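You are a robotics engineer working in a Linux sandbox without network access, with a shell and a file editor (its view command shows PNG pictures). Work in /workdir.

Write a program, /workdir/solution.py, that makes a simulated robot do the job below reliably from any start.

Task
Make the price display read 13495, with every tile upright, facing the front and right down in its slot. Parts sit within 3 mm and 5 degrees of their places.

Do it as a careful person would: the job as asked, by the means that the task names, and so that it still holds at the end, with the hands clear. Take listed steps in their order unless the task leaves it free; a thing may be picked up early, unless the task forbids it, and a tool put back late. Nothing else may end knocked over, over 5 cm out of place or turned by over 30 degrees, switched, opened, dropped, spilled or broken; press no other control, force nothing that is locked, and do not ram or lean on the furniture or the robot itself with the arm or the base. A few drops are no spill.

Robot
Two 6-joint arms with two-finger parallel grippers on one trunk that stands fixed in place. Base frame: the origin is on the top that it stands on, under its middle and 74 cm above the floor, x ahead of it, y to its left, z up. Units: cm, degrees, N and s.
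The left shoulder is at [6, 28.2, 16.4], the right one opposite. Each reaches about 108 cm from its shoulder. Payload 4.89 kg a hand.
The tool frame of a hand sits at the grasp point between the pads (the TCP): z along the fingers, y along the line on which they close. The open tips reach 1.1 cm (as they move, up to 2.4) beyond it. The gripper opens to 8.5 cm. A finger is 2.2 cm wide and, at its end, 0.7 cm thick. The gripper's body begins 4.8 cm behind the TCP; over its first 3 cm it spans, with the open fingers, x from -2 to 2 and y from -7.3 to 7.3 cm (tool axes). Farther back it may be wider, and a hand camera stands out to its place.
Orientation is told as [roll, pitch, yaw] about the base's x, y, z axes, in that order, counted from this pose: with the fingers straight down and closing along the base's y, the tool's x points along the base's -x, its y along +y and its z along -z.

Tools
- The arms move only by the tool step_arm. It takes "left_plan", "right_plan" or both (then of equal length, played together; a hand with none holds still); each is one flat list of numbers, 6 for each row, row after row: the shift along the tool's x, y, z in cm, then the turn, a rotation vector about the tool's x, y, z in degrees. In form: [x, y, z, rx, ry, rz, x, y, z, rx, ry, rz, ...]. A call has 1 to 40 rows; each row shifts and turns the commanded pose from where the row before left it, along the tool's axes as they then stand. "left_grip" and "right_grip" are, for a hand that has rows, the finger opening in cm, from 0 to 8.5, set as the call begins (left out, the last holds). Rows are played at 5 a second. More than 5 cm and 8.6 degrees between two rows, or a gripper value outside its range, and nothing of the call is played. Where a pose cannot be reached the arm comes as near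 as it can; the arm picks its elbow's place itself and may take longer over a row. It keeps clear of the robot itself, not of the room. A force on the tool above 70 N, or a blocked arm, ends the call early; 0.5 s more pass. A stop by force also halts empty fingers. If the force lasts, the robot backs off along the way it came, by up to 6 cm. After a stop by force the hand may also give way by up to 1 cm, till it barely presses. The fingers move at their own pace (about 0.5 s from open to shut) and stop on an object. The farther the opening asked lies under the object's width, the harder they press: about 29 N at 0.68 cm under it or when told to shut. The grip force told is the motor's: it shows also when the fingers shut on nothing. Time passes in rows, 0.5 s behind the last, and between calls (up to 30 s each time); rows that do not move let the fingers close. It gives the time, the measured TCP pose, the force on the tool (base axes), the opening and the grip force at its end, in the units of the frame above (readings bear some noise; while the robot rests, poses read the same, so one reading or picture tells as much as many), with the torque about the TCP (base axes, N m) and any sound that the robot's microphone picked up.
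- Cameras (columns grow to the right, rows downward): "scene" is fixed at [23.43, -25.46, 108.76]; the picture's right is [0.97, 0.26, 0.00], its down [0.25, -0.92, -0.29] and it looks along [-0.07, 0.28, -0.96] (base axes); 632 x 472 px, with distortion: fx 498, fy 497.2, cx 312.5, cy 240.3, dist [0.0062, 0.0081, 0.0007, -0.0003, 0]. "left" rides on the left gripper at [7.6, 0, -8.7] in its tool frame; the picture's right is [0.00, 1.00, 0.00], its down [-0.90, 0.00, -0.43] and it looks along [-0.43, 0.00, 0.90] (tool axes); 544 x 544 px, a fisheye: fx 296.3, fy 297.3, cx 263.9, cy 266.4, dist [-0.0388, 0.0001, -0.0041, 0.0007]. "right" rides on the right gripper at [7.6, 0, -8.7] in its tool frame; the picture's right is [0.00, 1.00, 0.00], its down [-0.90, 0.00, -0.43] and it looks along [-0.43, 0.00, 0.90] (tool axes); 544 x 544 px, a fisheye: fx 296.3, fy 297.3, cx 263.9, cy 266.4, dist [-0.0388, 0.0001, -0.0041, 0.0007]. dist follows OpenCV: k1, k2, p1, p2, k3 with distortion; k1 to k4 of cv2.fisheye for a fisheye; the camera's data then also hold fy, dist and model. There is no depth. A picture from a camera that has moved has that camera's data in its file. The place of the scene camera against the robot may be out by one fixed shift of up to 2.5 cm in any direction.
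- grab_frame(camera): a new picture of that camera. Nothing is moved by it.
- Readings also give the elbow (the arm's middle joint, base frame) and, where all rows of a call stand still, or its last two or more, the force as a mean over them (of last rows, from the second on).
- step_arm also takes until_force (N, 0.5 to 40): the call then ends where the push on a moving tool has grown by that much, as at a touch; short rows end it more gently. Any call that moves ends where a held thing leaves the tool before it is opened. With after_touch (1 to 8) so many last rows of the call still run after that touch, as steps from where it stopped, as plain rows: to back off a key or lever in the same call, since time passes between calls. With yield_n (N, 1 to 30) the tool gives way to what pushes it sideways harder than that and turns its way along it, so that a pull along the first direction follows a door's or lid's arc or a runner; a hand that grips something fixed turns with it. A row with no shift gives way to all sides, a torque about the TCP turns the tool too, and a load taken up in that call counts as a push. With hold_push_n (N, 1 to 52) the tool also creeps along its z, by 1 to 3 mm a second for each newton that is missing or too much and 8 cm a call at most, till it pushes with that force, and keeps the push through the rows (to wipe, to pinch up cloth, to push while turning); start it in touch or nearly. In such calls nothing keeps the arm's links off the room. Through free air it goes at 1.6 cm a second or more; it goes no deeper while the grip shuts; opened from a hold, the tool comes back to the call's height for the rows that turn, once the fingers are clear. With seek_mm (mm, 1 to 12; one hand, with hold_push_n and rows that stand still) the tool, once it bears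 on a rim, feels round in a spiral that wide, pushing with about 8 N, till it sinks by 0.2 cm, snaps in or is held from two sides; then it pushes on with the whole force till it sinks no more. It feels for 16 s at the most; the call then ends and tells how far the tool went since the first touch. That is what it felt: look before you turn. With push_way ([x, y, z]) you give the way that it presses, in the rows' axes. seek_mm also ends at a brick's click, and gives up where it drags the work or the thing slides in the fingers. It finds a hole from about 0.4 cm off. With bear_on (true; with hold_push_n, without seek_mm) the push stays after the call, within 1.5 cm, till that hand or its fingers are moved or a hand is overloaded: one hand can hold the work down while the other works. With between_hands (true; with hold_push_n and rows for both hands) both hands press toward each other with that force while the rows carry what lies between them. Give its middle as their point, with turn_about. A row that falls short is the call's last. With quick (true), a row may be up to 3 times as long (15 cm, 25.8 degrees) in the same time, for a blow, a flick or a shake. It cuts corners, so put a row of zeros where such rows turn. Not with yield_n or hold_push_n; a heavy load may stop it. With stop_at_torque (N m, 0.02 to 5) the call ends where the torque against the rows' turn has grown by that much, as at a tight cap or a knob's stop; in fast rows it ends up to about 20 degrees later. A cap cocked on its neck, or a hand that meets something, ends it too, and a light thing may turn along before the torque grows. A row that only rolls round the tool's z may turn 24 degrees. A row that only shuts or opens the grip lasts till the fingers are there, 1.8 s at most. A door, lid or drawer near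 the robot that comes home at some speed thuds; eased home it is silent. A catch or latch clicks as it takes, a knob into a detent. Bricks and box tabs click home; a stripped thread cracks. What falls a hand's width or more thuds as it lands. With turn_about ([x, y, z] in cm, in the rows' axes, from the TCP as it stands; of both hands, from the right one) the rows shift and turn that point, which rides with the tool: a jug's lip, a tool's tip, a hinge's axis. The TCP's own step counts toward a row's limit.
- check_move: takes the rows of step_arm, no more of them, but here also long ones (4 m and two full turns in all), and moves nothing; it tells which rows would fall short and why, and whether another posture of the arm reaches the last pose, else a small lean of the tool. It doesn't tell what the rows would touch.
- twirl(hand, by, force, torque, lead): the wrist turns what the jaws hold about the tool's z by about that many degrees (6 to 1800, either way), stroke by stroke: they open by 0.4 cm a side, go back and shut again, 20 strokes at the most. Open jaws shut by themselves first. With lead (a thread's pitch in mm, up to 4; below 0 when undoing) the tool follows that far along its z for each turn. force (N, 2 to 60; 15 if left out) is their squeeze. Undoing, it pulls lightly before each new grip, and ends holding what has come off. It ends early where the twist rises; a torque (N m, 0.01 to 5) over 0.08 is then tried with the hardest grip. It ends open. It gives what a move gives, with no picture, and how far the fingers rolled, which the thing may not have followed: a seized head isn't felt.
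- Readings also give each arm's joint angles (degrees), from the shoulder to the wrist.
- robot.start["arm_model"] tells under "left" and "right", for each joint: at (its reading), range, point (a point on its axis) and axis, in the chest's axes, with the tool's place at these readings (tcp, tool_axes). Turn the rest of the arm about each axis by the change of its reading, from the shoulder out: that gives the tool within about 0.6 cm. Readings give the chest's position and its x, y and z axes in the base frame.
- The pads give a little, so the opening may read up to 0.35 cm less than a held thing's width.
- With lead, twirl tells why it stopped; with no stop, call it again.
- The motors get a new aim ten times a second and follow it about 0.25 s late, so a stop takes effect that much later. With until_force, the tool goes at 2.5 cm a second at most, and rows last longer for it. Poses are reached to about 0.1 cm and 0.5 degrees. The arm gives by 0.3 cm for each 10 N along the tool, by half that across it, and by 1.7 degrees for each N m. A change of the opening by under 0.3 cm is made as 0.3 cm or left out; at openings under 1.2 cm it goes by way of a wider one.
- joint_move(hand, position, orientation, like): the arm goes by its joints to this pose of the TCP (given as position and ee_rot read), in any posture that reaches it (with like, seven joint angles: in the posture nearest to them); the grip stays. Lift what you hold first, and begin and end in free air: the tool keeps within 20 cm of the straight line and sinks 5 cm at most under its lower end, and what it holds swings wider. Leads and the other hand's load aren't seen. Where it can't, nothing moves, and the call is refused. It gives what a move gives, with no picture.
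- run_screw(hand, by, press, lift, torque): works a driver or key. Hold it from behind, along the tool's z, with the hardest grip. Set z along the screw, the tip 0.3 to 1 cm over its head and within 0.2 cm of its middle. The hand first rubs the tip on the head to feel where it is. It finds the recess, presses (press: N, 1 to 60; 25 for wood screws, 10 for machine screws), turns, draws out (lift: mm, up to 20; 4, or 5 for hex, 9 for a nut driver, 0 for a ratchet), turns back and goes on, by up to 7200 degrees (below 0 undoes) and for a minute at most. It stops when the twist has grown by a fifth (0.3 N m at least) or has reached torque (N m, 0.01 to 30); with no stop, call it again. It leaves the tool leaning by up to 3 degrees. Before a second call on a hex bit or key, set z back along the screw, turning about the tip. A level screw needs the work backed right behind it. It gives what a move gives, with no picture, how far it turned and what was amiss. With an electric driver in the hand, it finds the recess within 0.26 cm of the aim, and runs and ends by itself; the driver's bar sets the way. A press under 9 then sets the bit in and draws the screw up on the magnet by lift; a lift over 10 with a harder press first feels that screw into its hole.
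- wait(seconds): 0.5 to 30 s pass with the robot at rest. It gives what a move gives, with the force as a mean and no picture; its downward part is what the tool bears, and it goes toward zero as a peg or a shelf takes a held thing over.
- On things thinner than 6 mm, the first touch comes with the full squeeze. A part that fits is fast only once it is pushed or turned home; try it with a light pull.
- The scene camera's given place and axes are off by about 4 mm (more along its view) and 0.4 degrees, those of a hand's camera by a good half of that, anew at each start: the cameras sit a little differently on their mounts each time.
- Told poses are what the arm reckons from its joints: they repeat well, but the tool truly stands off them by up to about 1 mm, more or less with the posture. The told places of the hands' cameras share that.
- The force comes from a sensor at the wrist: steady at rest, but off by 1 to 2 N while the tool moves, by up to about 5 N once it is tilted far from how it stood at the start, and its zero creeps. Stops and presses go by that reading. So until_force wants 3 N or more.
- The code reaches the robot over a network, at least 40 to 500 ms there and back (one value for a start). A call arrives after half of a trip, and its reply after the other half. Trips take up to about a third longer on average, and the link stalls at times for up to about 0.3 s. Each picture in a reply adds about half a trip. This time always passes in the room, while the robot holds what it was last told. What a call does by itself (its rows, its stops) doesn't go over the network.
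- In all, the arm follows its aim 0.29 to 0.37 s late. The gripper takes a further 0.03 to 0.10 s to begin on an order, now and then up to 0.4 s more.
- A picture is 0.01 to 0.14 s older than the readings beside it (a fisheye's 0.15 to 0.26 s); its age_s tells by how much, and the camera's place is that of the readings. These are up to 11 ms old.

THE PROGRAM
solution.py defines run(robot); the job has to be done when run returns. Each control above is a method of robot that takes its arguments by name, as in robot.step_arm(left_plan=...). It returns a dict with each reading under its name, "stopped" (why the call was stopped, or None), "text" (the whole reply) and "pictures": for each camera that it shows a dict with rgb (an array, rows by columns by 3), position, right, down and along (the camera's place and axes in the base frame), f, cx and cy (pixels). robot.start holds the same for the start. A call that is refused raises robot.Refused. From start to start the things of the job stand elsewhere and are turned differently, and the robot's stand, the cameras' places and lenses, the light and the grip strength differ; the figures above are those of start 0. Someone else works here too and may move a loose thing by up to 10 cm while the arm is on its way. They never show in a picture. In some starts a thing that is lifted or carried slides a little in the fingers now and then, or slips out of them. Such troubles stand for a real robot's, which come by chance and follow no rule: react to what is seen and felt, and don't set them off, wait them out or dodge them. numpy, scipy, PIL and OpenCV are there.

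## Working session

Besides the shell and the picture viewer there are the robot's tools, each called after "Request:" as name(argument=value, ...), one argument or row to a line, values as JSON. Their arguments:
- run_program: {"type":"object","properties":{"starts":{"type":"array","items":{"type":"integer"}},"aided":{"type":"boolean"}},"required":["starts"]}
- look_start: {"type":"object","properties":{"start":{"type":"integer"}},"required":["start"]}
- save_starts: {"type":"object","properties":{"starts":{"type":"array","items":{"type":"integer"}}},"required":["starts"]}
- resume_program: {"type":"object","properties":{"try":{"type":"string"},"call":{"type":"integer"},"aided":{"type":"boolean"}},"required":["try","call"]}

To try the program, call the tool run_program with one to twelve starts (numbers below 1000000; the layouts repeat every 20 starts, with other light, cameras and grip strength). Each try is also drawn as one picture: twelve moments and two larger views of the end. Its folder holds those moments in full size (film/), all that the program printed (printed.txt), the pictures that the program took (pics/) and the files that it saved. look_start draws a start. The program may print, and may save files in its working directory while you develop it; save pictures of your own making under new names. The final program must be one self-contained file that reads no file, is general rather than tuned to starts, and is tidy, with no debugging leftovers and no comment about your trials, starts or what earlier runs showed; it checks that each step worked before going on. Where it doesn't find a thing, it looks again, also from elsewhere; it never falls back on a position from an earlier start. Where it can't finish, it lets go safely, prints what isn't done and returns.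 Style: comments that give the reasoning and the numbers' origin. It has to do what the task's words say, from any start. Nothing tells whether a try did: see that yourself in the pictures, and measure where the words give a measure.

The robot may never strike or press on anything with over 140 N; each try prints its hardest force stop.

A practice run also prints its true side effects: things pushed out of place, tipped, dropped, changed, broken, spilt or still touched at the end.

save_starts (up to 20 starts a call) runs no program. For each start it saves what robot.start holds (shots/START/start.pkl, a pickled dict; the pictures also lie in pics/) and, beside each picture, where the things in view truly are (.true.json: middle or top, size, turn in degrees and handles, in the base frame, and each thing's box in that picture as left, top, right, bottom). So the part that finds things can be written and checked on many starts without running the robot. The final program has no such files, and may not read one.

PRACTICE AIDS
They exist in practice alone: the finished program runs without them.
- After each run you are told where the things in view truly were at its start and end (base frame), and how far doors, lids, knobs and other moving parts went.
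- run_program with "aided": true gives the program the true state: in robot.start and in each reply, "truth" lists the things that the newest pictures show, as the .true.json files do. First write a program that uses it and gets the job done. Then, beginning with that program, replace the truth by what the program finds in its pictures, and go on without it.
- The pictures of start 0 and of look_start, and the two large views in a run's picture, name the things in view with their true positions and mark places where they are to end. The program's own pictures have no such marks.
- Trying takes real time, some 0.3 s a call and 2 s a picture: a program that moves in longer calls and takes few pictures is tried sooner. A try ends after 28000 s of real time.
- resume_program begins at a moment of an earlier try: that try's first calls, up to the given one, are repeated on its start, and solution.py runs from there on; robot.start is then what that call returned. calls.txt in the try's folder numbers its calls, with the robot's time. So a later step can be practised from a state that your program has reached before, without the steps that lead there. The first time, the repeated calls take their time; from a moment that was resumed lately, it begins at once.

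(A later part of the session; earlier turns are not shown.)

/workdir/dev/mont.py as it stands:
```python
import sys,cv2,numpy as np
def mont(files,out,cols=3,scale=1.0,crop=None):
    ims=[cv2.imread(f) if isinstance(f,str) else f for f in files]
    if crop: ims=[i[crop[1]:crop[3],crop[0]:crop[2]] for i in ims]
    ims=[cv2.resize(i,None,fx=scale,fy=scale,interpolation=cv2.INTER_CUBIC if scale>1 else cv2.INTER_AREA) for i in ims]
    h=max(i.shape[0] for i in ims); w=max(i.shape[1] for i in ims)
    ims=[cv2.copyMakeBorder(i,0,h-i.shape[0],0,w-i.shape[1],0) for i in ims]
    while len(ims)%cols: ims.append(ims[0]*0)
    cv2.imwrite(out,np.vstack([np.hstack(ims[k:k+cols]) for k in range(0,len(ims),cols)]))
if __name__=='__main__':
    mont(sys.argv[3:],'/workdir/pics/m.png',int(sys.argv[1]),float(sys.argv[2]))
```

Request:
run_program(
  starts=[16],
  aided=true,
)

```text
start 16: the program ran to its end; ended at 46 s after 29 calls; force stops 0; side effects: none; picture: runs/004_start16/film.png
truly, at the start (base frame, cm): price display middle [30.9, 4.4, 6.2], turned 83.0 degrees; digit one tile middle [43.8, 14.7, 5.8], turned 90.0 degrees; digit three tile middle [44.2, 37.2, 5.8], turned 90.0 degrees; digit four tile middle [44.2, -12.3, 5.8], turned 90.0 degrees; digit nine tile middle [44.2, -27.3, 5.8], turned 90.0 degrees; digit five tile middle [43.8, 29.7, 5.8], turned 90.0 degrees; digit two tile middle [44.2, -19.8, 5.8], turned 90.0 degrees; digit seven tile middle [43.8, -4.7, 5.8], turned 90.0 degrees; digit eight tile middle [43.8, 22.2, 5.8], turned 90.0 degrees
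truly, at the end (base frame, cm): price display middle [30.9, 4.4, 6.2], turned 83.0 degrees; digit one tile middle [43.8, 14.7, 5.8], turned 90.0 degrees; digit three tile middle [44.2, 37.2, 5.8], turned 90.0 degrees; digit four tile middle [31.4, 7.0, 10.0], turned 83.0 degrees; digit nine tile middle [44.2, -27.3, 5.8], turned 90.0 degrees; digit five tile middle [43.8, 29.7, 5.8], turned 90.0 degrees; digit seven tile middle [43.8, -4.7, 5.8], turned 90.0 degrees; digit eight tile middle [43.8, 22.2, 5.8], turned 90.0 degrees; digit two tile middle [44.2, -19.8, 5.8], turned 90.0 degrees
 7.1, 17.9], 'size': [5.7, 0.4, 10.0], 'yaw': 84.0, 'tilt': 0, 'foot_top_z': [12.9, 22.9]}
go right [31.4   7.01 20.1 ] -> [31.34, 6.98, 20.06] [-0.2, -0.2, 83.5] F [0.8, -1.1, 0.5] q [48.6, 9.3, 0.0, 101.9, 111.4, 90.1, -34.9] op 0.42 None [] 31.4
   truth {'name': 'digit four tile', 'centre': [31.4, 7.0, 14.9], 'size': [5.7, 0.4, 10.0], 'yaw': 83.0, 'tilt': 0, 'foot_top_z': [9.9, 19.9]}
go right [31.4   7.01 14.1 ] -> [31.39, 6.99, 15.18] [-0.2, -0.1, 83.5] F [0.7, -0.4, 1.2] q [48.6, 12.1, 0.0, 106.2, 118.5, 90.0, -35.0] op 0.42 stopped in row 28 (right hand): the force on the tool changed by as much as was asked; the commanded pose now lies on the row's line, as far along as the tool got [] 38.4
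clock: 38.4
left_position: [63.23, 40.68, 33.49]
left_ee_rot: [0.0, 0.0, 0.0]
left_force: [-0.2, 0.0, 0.0]
left_ft_torque: [-0.01, -0.02, -0.01]
left_opening: 8.51
left_grasp_force: 0.0
left_joint angles: [-12.2, 8.8, 0.0, 82.3, 91.1, 90.0, -12.2]
left_elbow: [12.5, 42.71, 58.4]
right_position: [31.39, 6.99, 15.18]
right_ee_rot: [-0.2, -0.1, 83.5]
right_force: [0.7, -0.4, 1.2]
right_ft_torque: [-0.08, 0.01, 0.0]
right_opening: 0.42
right_grasp_force: 24.3
right_joint angles: [48.6, 12.1, 0.0, 106.2, 118.5, 90.0, -35.0]
right_elbow: [11.4, -34.79, 58.0]
right joints allow a turn about the tool's z of: [210.0, -140.0]
chest position: [-0.02, 0.02, 16.42]
chest axes: [[1.0, 0.0, 0.0], [0.0, 1.0, 0.0], [0.0, 0.0, 1.0]]
stopped in row 28 (right hand): the force on the tool changed by as much as was asked; the commanded pose now lies on the row's line, as far along as the tool got
   truth {'name': 'digit four tile', 'centre': [31.4, 7.0, 10.0], 'size': [5.7, 0.4, 10.0], 'yaw': 84.0, 'tilt': 0, 'foot_top_z': [5.0, 15.0]}
go right [31.39  6.99 15.18] -> [31.39, 6.98, 15.18] [-0.1, -0.2, 83.5] F [0.1, -0.1, 0.8] q [48.5, 12.1, 0.0, 106.2, 118.6, 90.0, -35.0] op 2.01 None [] 40.1
go right [31.39  6.99 23.18] -> [31.36, 6.98, 23.21] [-0.2, -0.2, 83.5] F [0.7, 0.1, -0.2] q [48.6, 7.8, 0.0, 98.7, 106.8, 90.0, -34.9] op 2.01 None [] 41.4
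   truth {'name': 'digit four tile', 'centre': [31.4, 7.0, 10.0], 'size': [5.7, 0.4, 10.0], 'yaw': 83.0, 'tilt': 0, 'foot_top_z': [5.0, 15.0]}
   truth {'name': 'price display', 'centre': [30.9, 4.4, 6.2], 'size': [38.4, 10.5, 12.4], 'yaw': 83.0, 'tilt': 0, 'foot_top_z': [0.0, 12.4]}
go right [37.36  6.33 20.  ] -> [37.31, 6.43, 19.94] [0.2, -0.4, 173.6] F [0.3, -0.2, 0.5] q [43.6, 12.9, 0.0, 97.4, 109.8, 89.8, -130.0] op 8.51 None [] 45.2
```

```bash
cd /workdir; grep -v '^left\|^chest' runs/004_start16/printed.txt | head -32 | cut -c1-260; cp runs/004_start16/shots.pkl dev/s004.pkl; python3 dev/mont.py 3 1 $(ls runs/004_start16/pics/*right.png | tail -11 | sed -n '1,3p;4p;6,7p;9,11p')
```

```text
go right [ 55. -15.  30.] -> [55.03, -15.03, 29.98] [-0.1, 0.1, 90.0] F [0.5, 0.0, 0.1] q [15.0, 7.2, 0.0, 89.2, 96.5, 90.1, -75.0] op 0.0 None [] 3.2
go right [ 50. -12.  14.] -> [50.04, -12.02, 13.97] [0.0, 0.0, 90.0] F [0.0, 0.3, 0.6] q [19.7, 10.6, 0.0, 110.0, 120.6, 90.0, -70.3] op 0.0 None [] 5.6
go right [ 50. -12.   4.] -> [50.08, -12.01, 4.0] [0.1, -0.1, 90.0] F [0.1, 0.0, 0.6] q [19.6, 19.7, 0.0, 116.2, 135.9, 89.9, -70.4] op 0.0 None [] 7.1
go right [ 50. -12.   0.] -> [50.07, -12.02, 2.4] [0.0, 0.0, 90.0] F [0.4, 0.3, 0.9] q [19.7, 21.5, 0.0, 116.9, 138.4, 90.0, -70.3] op 0.0 stopped in row 13 (right hand): the force on the tool changed by as much as was asked; the commanded pose now lies on the
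[50.07, -12.02, 2.4] [0.1, 0.4, 0.6]
go right [ 50. -12.  18.] -> [49.96, -12.04, 18.03] [-0.1, -0.1, 90.0] F [0.2, 0.2, -0.3] q [19.7, 7.8, 0.0, 106.7, 114.7, 89.9, -70.3] op 0.0 None [] 13.5
go right [ 44.35 -12.3   18.  ] -> [44.33, -12.3, 17.96] [-0.1, -0.1, 90.0] F [0.6, 0.0, 0.4] q [21.7, 1.5, 0.0, 113.8, 115.5, 90.0, -68.3] op 3.0 None [] 14.8
go right [ 44.35 -12.3   11.  ] -> [44.29, -12.32, 10.99] [0.1, -0.1, 90.0] F [0.2, -0.3, 0.1] q [21.7, 6.9, 0.0, 119.7, 126.6, 89.9, -68.3] op 3.0 None [] 16.6
go right [ 44.35 -12.3   11.  ] -> [44.22, -12.32, 10.99] [0.4, -0.1, 90.0] F [-2.1, -0.2, 0.8] q [21.6, 6.9, 0.0, 119.6, 126.2, 89.8, -68.4] op 0.42 None [] 18.4
clock: 18.4
right_position: [44.22, -12.32, 10.99]
right_ee_rot: [0.4, -0.1, 90.0]
right_force: [-2.1, -0.2, 0.8]
right_mean force: [-1.11, -0.02, 0.64]
right_ft_torque: [0.04, 0.25, 0.02]
right_opening: 0.42
right_grasp_force: 24.2
right_joint angles: [21.6, 6.9, 0.0, 119.6, 126.2, 89.8, -68.4]
right_elbow: [10.5, -39.51, 58.6]
right joints allow a turn about the tool's z of: [240.0, -100.0]
   truth {'name': 'digit four tile', 'centre': [44.1, -12.2, 5.8], 'size': [5.7, 0.4, 10.0], 'yaw': 90.0, 'tilt': 1, 'foot_top_z': [0.8, 10.8]}
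go right [ 44.35 -12.3   14.  ] -> [44.31, -12.27, 14.01] [-0.1, -0.1, 90.0] F [0.0, 0.1, -0.6] q [21.7, 4.3, 0.0, 117.4, 121.7, 90.0, -68.3] op 0.42 None [] 20.4
   truth {'name': 'digit four tile', 'centre': [44.3, -12.2, 8.8], 'size': [5.7, 0.4, 10.0], 'yaw': 90.0, 'tilt': 0, 'foot_top_z': [3.8, 13.8]}
go right [ 44.35 -12.3   24.  ] -> [44.25, -12.31, 23.97] [0.0, -0.1, 90.0] F [0.3, 0.4, -0.5] q [21.7, -1.6, 0.0, 107.4, 105.8, 89.9, -68.3] op 0.42 None [] 22.3
   truth {'name': 'digit four tile', 'centre': [44.3, -12.2, 18.8], 'size': [5.7, 0.4, 10.0], 'yaw': 90.0, 'tilt': 0, 'foot_top_z': [13.8, 23.8]}
go right [31.4   7.01 24.  ] -> [31.35, 7.01, 23.97] [-0.1, -0.3, 83.5] F [0.1, 0.1, -0.4] q [48.6, 7.6, 0.0, 97.8, 105.7, 89.9, -35.0] op 0.42 None [] 25.0
go right [31.4   7.01 23.1 ] -> [31.35, 7.03, 23.07] [-0.1, -0.3, 83.5] F [-0.1, 0.1, 0.1] q [48.6, 7.9, 0.0, 98.8, 107.0, 89.9, -35.0] op 0.42 None [] 26.1
   truth {'name': 'digit four tile', 'centre': [31.4, 7.1, 17.9], 'size': [5.7, 0.4, 10.0], 'yaw': 84.0, 'tilt': 0, 'foot_top_z': [12.9, 22.9]}
go right [31.4   7.01 20.1 ] -> [31.34, 6.98, 20.06] [-0.2, -0.2, 83.5] F [0.8, -1.1, 0.5] q [48.6, 9.3, 0.0, 101.9, 111.4, 90.1, -34.9] op 0.42 None [] 31.4
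   truth {'name': 'digit four tile', 'centre': [31.4, 7.0, 14.9], 'size': [5.7, 0.4, 10.0], 'yaw': 83.0, 'tilt': 0, 'foot_top_z': [9.9, 19.9]}
go right [31.4   7.01 14.1 ] -> [31.39, 6.99, 15.18] [-0.2, -0.1, 83.5] F [0.7, -0.4, 1.2] q [48.6, 12.1, 0.0, 106.2, 118.5, 90.0, -35.0] op 0.42 stopped in row 28 (right hand): the force on the tool changed by as much as was asked; the commanded pose now lies
clock: 38.4
```

View /workdir/pics/m.png

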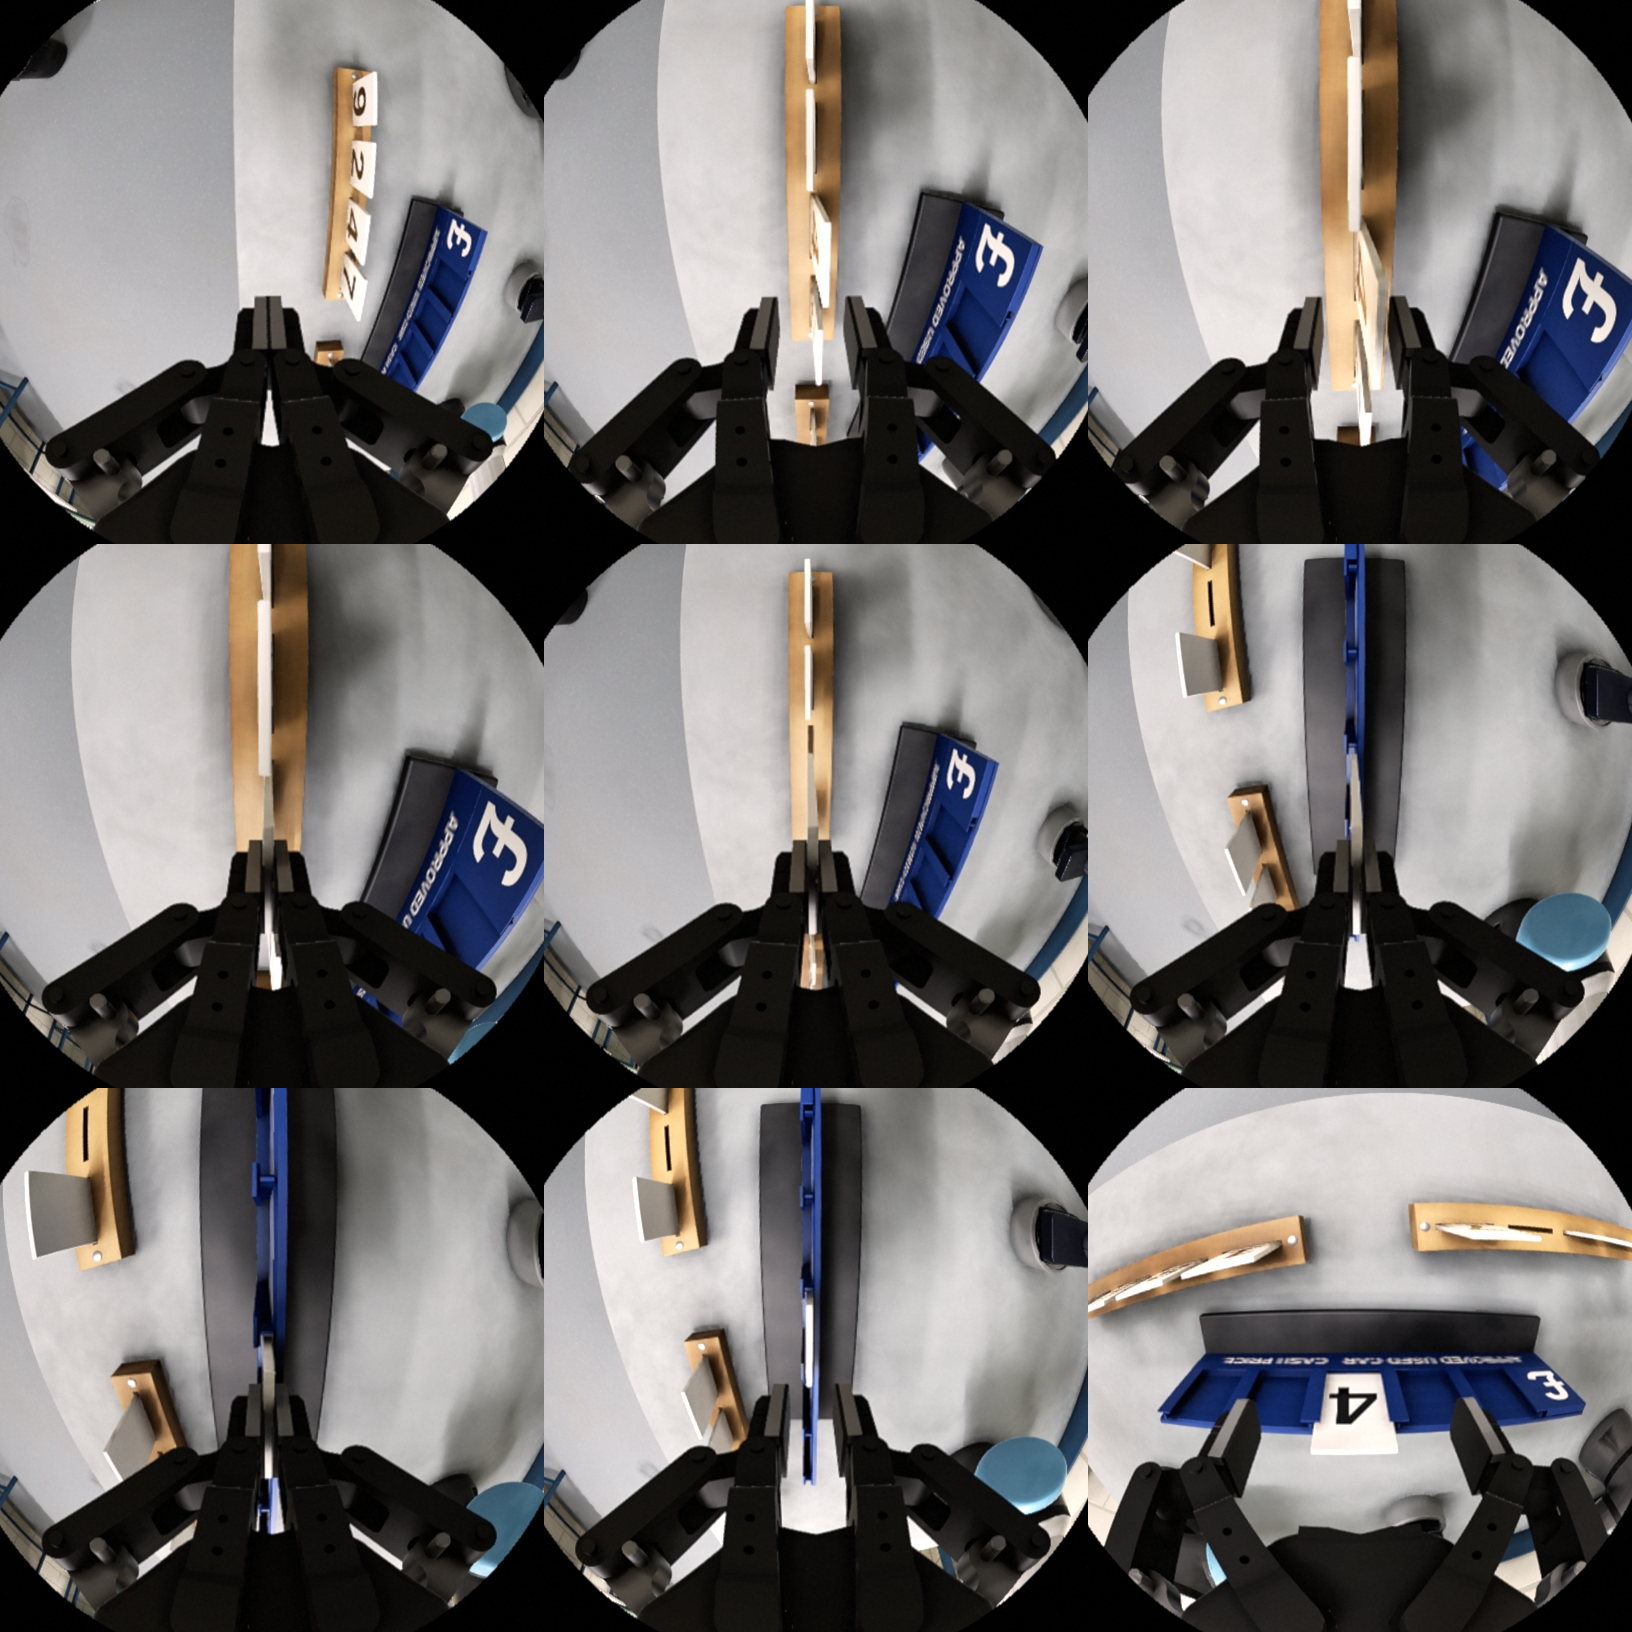

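```bash
cd /workdir/dev; cat > kin.py <<'E'
import numpy as np, pickle, json
from scipy.spatial.transform import Rotation as Rot
UP = np.array([0., 0., 1.])
def turn(axis, deg):
    x, y, z = axis; K = np.array([[0, -z, y], [z, 0, -x], [-y, x, 0]]); a = np.radians(deg)
    return np.eye(3) + np.sin(a) * K + (1 - np.cos(a)) * K @ K
def unit(v): return v / np.linalg.norm(v)
class Kin:
    def __init__(s, start, side):
        m = start['arm_model'][side]; J = [0, 1, 3, 4, 5, 6]
        o = np.array(start['chest position'])
        s.at = np.array(m['at'])[J]; s.range = np.array(m['range'])[J]
        s.pt = np.array(m['point'])[J] + o; s.ax = np.array([unit(np.array(m['axis'][j])) for j in J])
        s.tcp = np.array(m['tcp']) + o; s.R = Rot.from_matrix(np.array(m['tool_axes']).T).as_matrix()
        base, sh, el, w1, w2, fl = s.pt
        out = unit(sh - base); el2 = el + out * np.dot(sh - el, out); z = s.R[:, 2]; w3 = fl - 10 * z
        rods = [(0, base - 12 * UP, base + 2 * UP, 6.5), (1, base, sh + 2.5 * out, 6.3), (1, sh, el2, 5.0), (2, el, el2 + 2 * out, 6.0), (2, el, w1, 4.2),
                (3, w1 - 2 * out, w2 + 1.5*out, 4.5), (4, w2 - 2 * unit(w3 - w2), w3, 4.5), (4, w3 - 2 * z, fl, 4.5)]
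        t = lambda *p: s.tcp + s.R @ p
        rods += [(5, fl, t(0, 0, -8), 4.0), (5, t(0, -4.5, -6), t(0, 4.5, -6), 2.0), (5, t(7.6, 0, -9.7), t(4, 0, -12), 2.8), (5, t(0,0,-4), t(0,0,-1), 2.0)]
        s.link, s.ball, s.rad = [], [], []
        for l, a, b, r in rods:
            for k in np.linspace(0, 1, int(np.linalg.norm(b - a) / 2.5) + 2):
                s.link.append(l); s.ball.append(a + k * (b - a)); s.rad.append(r)
        s.link, s.ball, s.rad = map(np.array, (s.link, s.ball, s.rad))
    def frames(s, q):
        R, t, F = np.eye(3), np.zeros(3), []
        for j in range(6):
            Q = turn(s.ax[j], q[j] - s.at[j]); t = t + R @ (s.pt[j] - Q @ s.pt[j]); R = R @ Q; F.append((R, t))
        return F
    def ik(s, p, R, q):
        q = np.array(q, float)
        for _ in range(25):
            F = s.frames(q); tcp = F[5][0] @ s.tcp + F[5][1]
            e = np.r_[p - tcp, 30 * Rot.from_matrix(R @ (F[5][0] @ s.R).T).as_rotvec()]
            if np.linalg.norm(e) < 0.02:
                return q if np.all((q > s.range[:, 0] + 3) & (q < s.range[:, 1] - 3)) else None
            A = np.array([f[0] @ a for f, a in zip(F, s.ax)]); P = np.array([f[0] @ b + f[1] for f, b in zip(F, s.pt)])
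            Jm = np.c_[np.cross(A, tcp - P), 30 * A].T
            d = np.degrees(np.linalg.solve(Jm.T @ Jm + 0.1 * np.eye(6), Jm.T @ e)); q += d * min(1, 20 / np.abs(d).max())
    def balls(s, q):
        F = s.frames(q); B = np.empty_like(s.ball)
        for j in range(6): B[s.link == j] = s.ball[s.link == j] @ F[j][0].T + F[j][1]
        return B
def boxd(B, c, yaw, half):
    d = np.abs((B - c) @ turn(UP, yaw)) - half
    return np.linalg.norm(np.maximum(d, 0), axis=1)
def grasp(yaw, side, lean):
    # side +1: camera toward -u
    R = turn(UP, yaw if side > 0 else yaw - 180) @ np.diag([-1., 1, -1])
    return R @ turn([0, 1, 0], lean)
def truth(s):
    t = {}
    for c in ['scene', 'left', 'right']:
        for th in json.load(open(f'/workdir/shots/{s}/pics/000_{c}.true.json'))['things']: t[th['name']] = th
    return t
if __name__ == '__main__':
  for st in range(20):
    S = pickle.load(open(f'/workdir/shots/{st}/start.pkl', 'rb')); T = truth(st)
    K = {h: Kin(S, h) for h in ('left', 'right')}
    d = T['price display']; c = np.array(d['centre']) * [1, 1, 0]; yaw = d['yaw']; u = turn(UP, yaw)[:, 0]
    park = {h: K[h].balls(K[h].ik(np.array([60, 28.3 * (1 if h == 'left' else -1), 45]), np.diag([-1., 1, -1]), K[h].at)) for h in K}
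    print('start', st, c[:2], yaw)
    for i, nm in enumerate(['one', 'three', 'four', 'nine', 'five']):
        t = np.array(T[f'digit {nm} tile']['centre']) * [1, 1, 0]; sl = c + u * (-9.95 + 6.3 * i); res = []
        for h in K:
            k = K[h]; o = 'left' if h == 'right' else 'right'
            for side in (1, -1):
                for lean in (0, 20, -20):
                    q = k.at.copy(); q[5] += 0; worst = [99, 99, 99, 99]
                    q = k.ik(np.array([50, 28 * (1 if h == 'left' else -1), 30.]), np.diag([-1., 1, -1]), q)
                    way = [(t + 24 * UP, 90), (t + 11 * UP, 90), (t + 24 * UP, 90), ((t + sl) / 2 + 24 * UP, 90), (sl + 24 * UP, yaw), (sl + 15.2 * UP, yaw)]
                    for p, y in way:
                        q = k.ik(p, grasp(y, side, lean), q)
                        if q is None: worst = [-9] * 4; break
                        B = k.balls(q); m = k.link < 5
                        env = (boxd(B[m], c + 7.5 * UP, yaw, [19.2, .8, 7.5]) - k.rad[m]).min()
                        a, b = k.link >= 4, k.link <= 1
                        me = (np.linalg.norm(B[a][:, None] - B[b], axis=2) - k.rad[a][:, None] - k.rad[b]).min()
                        ot = (np.linalg.norm(B[:, None] - park[o], axis=2) - k.rad[:, None] - K[o].rad).min()
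                        po = (np.linalg.norm(B[:, :2] - [-3, 0], axis=1) - k.rad - 2.5).min()
                        worst = np.minimum(worst, [env, me, ot, po])
                    res.append((min(worst), h[0], side, lean, np.round(worst, 1)))
        z = max([r for r in res if r[3] == 0], key=lambda r: r[0]); b = max(res, key=lambda r: r[0])
        if z[0] < 3: print('   ', nm, 'lean0', z[1:], 'best', b[1:])
E
python3 kin.py
```

```text
start 0 [15.5  3.9] 98.0
    five lean0 ('r', 1, 0, array([ 9.9, 27.6,  0. ,  5.4])) best ('l', 1, -20, array([ 4.2, 13.9, 26.8, 13. ]))
start 1 [23.6  7. ] 91.0
    three lean0 ('l', -1, 0, array([ 2.6, 10.5, 22.2,  8.6])) best ('l', -1, 20, array([ 7.1,  9.8, 15. , 13. ]))
start 2 [20.3  4.8] 94.0
    three lean0 ('l', 1, 0, array([-0.4, 10.5, 16.9,  8.6])) best ('r', 1, -20, array([ 9.1, 16.8,  8.5,  4.5]))
    five lean0 ('l', 1, 0, array([ 2.6, 10.4, 32.4, 14.6])) best ('l', 1, -20, array([ 7.3, 12. , 28.7, 15.4]))
start 3 [18.3  3.1] 103.0
    five lean0 ('l', 1, 0, array([ 1.5, 11.3, 29.6, 16.9])) best ('l', 1, -20, array([ 5.7, 14.1, 26.5, 13.1]))
start 4 [16.9 13.1] 95.0
    three lean0 ('l', 1, 0, array([-4.9, 10.8, 22.1,  6.5])) best ('r', 1, -20, array([ 9. , 20.9,  6.3,  4. ]))
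    five lean0 ('l', 1, 0, array([-3.6, -0.9, 37.3, 10.5])) best ('l', 1, -20, array([ 1.1,  5.4, 36. , 16.7]))
start 5 [24.4 -1.2] 77.0
start 6 [28.9  1.5] 81.0
start 7 [23.8  1.9] 76.0
start 8 [21.7  9. ] 90.0
start 9 [15.3  7.1] 94.0
    three lean0 ('l', -1, 0, array([-3.3,  7. , 20.4,  4.5])) best ('r', -1, 20, array([ 9. , 17.1,  4.1,  2.7]))
    five lean0 ('r', -1, 0, array([ 9.9, 27.7, -2.8,  2.6])) best ('l', 1, -20, array([ 2.4,  9.4, 29.9, 15.2]))
start 10 [17.2  8.1] 96.0
    three lean0 ('l', 1, 0, array([-4.2,  6.3, 18.1,  4.5])) best ('r', 1, -20, array([ 9. , 18.1,  4.1,  2.7]))
    five lean0 ('l', -1, 0, array([-2.2,  5. , 38.8, 14.3])) best ('l', 1, -20, array([ 3.5,  9.4, 31.3, 16.2]))
start 11 [22.1 16.6] 93.0
    three lean0 ('l', -1, 0, array([-0.2, 13.8, 30.7, 10.8])) best ('r', -1, 20, array([ 9. , 23.5,  6. ,  6.7]))
    five lean0 ('l', -1, 0, array([ 3. ,  1.2, 38.6, 12.5])) best ('l', -1, 20, array([ 7.2,  6.3, 38.8, 17. ]))
start 12 [26.2  7.1] 75.0
start 13 [13.2 -3.4] 88.0
    nine lean0 ('l', -1, 0, array([ 9.9, 18. , -0.4,  2.9])) best ('l', -1, -20, array([ 9. , 11.3,  4.6,  5.9]))
start 14 [19.7  5.7] 88.0
    three lean0 ('l', -1, 0, array([ 0.2, 10.5, 19.8,  8.6])) best ('r', -1, 20, array([ 9.1, 16.8,  8.5,  4.5]))
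start 15 [22.5  6.3] 83.0
start 16 [30.9  4.4] 83.0
start 17 [27.6  4. ] 81.0
start 18 [28.   5.6] 80.0
start 19 [25.7  5.7] 86.0
```

```bash
cd /workdir/dev; sed -i 's/for lean in (0, 20, -20)/for lean in (0, -15, -30)/; s/if z\[0\] < 3: print.*/if z[0] < 3: print("   ", nm, *[f"{r[1]}{r[2]:+d}\/{r[3]}:{r[4]}" for r in sorted(res, key=lambda r: -r[0])[:4]])/' kin.py; python3 kin.py
```

```text
start 0 [15.5  3.9] 98.0
    five l+1/-30:[ 6.  15.1 23.9 10.6] l+1/-15:[ 3.2 13.  27.5 14.2] r+1/-30:[ 8.  23.4  2.1  5.7] r+1/-15:[ 9.4 26.1  1.9  5.9]
start 1 [23.6  7. ] 91.0
    three l+1/-30:[ 8.   9.8 12.8 13.7] l+1/-15:[ 5.9  9.8 16.6 13. ] r+1/-30:[ 8.  15.7  9.6  5.2] r+1/-15:[ 9.4 20.1  7.2  4.1]
start 2 [20.3  4.8] 94.0
    three r+1/-30:[ 8.  13.6  9.6  5.3] l+1/-30:[ 5.2  9.8 10.  12. ] r+1/-15:[ 9.4 18.3  7.2  4.1] l+1/-15:[ 2.   9.8 13.6 10.5]
    five l+1/-30:[ 8.  12.9 25.5 13.7] l+1/-15:[ 6.2 11.6 29.9 16.5] r+1/-30:[ 8.  24.5  5.1  7. ] r+1/-15:[ 9.4 26.8  4.3  5.6]
start 3 [18.3  3.1] 103.0
    five l+1/-30:[ 7.5 15.4 23.5 11.4] l+1/-15:[ 4.7 13.4 27.3 14.2] r+1/-30:[ 8.  23.2  3.9  7.8] r+1/-15:[ 9.4 25.9  3.7  7.2]
start 4 [16.9 13.1] 95.0
    three r+1/-30:[ 8.  18.1  6.5  4.2] l+1/-30:[-1.   8.1 15.6  8.8] l+1/-15:[-4.1  9.1 19.7  9.7] l-1/-15:[-4.8  8.6 28.8  8.3]
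    five l+1/-30:[ 2.6  7.2 32.7 16.8] l+1/-15:[-0.1  4.2 36.7 15.5] r+1/-30:[ 8.  27.5 -2.2  5.6] r+1/-15:[ 9.4 27.8 -3.3  4.4]
start 5 [24.4 -1.2] 77.0
start 6 [28.9  1.5] 81.0
start 7 [23.8  1.9] 76.0
start 8 [21.7  9. ] 90.0
start 9 [15.3  7.1] 94.0
    three r+1/-30:[ 8.  13.7  5.4  3.5] r+1/-15:[ 9.4 18.6  3.7  2.2] l-1/-15:[ 0.1  5.3 22.6  1.5] l+1/-30:[-0.1  6.7 10.   7.2]
    five l+1/-30:[ 4.5 10.5 26.9 12.7] l+1/-15:[ 1.1  9.  30.6 16.5] r+1/-30:[ 8.  25.1  0.5  5.9] r+1/-15:[ 9.4 27.1 -0.3  4.6]
start 10 [17.2  8.1] 96.0
    three r+1/-30:[ 8.  15.   5.4  3.5] r+1/-15:[ 9.4 19.6  3.7  2.2] l+1/-30:[ 1.2  6.7 11.7  9.2] l-1/-15:[-1.3  5.3 24.   1.5]
    five l+1/-30:[ 5.5 10.5 28.  13.9] l+1/-15:[ 2.3  9.  32.  17.3] r+1/-30:[ 8.  25.6  0.7  5.9] r+1/-15:[ 9.4 27.4  0.1  4.6]
start 11 [22.1 16.6] 93.0
    three r+1/-30:[ 8.  21.2  9.2  6.4] l+1/-30:[ 5.3 11.7 20.  13.2] l+1/-15:[ 2.5 12.5 24.7 12.2] l-1/0:[-0.2 13.8 30.7 10.8]
    five l+1/-30:[ 8.   7.8 36.9 17.9] l+1/-15:[ 6.1  5.4 38.8 15.9] r+1/-30:[ 8.  28.1  2.   7.3] r+1/-15:[ 9.4 27.7  1.6  5.6]
start 12 [26.2  7.1] 75.0
start 13 [13.2 -3.4] 88.0
    nine l-1/-30:[8.  7.4 4.8 6.5] l-1/-15:[ 9.4 13.1  3.6  5.4] r-1/-15:[2.4 6.8 5.3 5.1] r-1/-30:[6.4 9.2 0.7 8.4]
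start 14 [19.7  5.7] 88.0
    three l+1/-30:[6.5 9.8 9.7 9.8] r+1/-30:[ 8.  13.4  9.6  5.2] r+1/-15:[ 9.4 18.4  7.2  4.1] l+1/-15:[ 3.1  9.8 13.8  9.2]
start 15 [22.5  6.3] 83.0
start 16 [30.9  4.4] 83.0
start 17 [27.6  4. ] 81.0
start 18 [28.   5.6] 80.0
start 19 [25.7  5.7] 86.0
```

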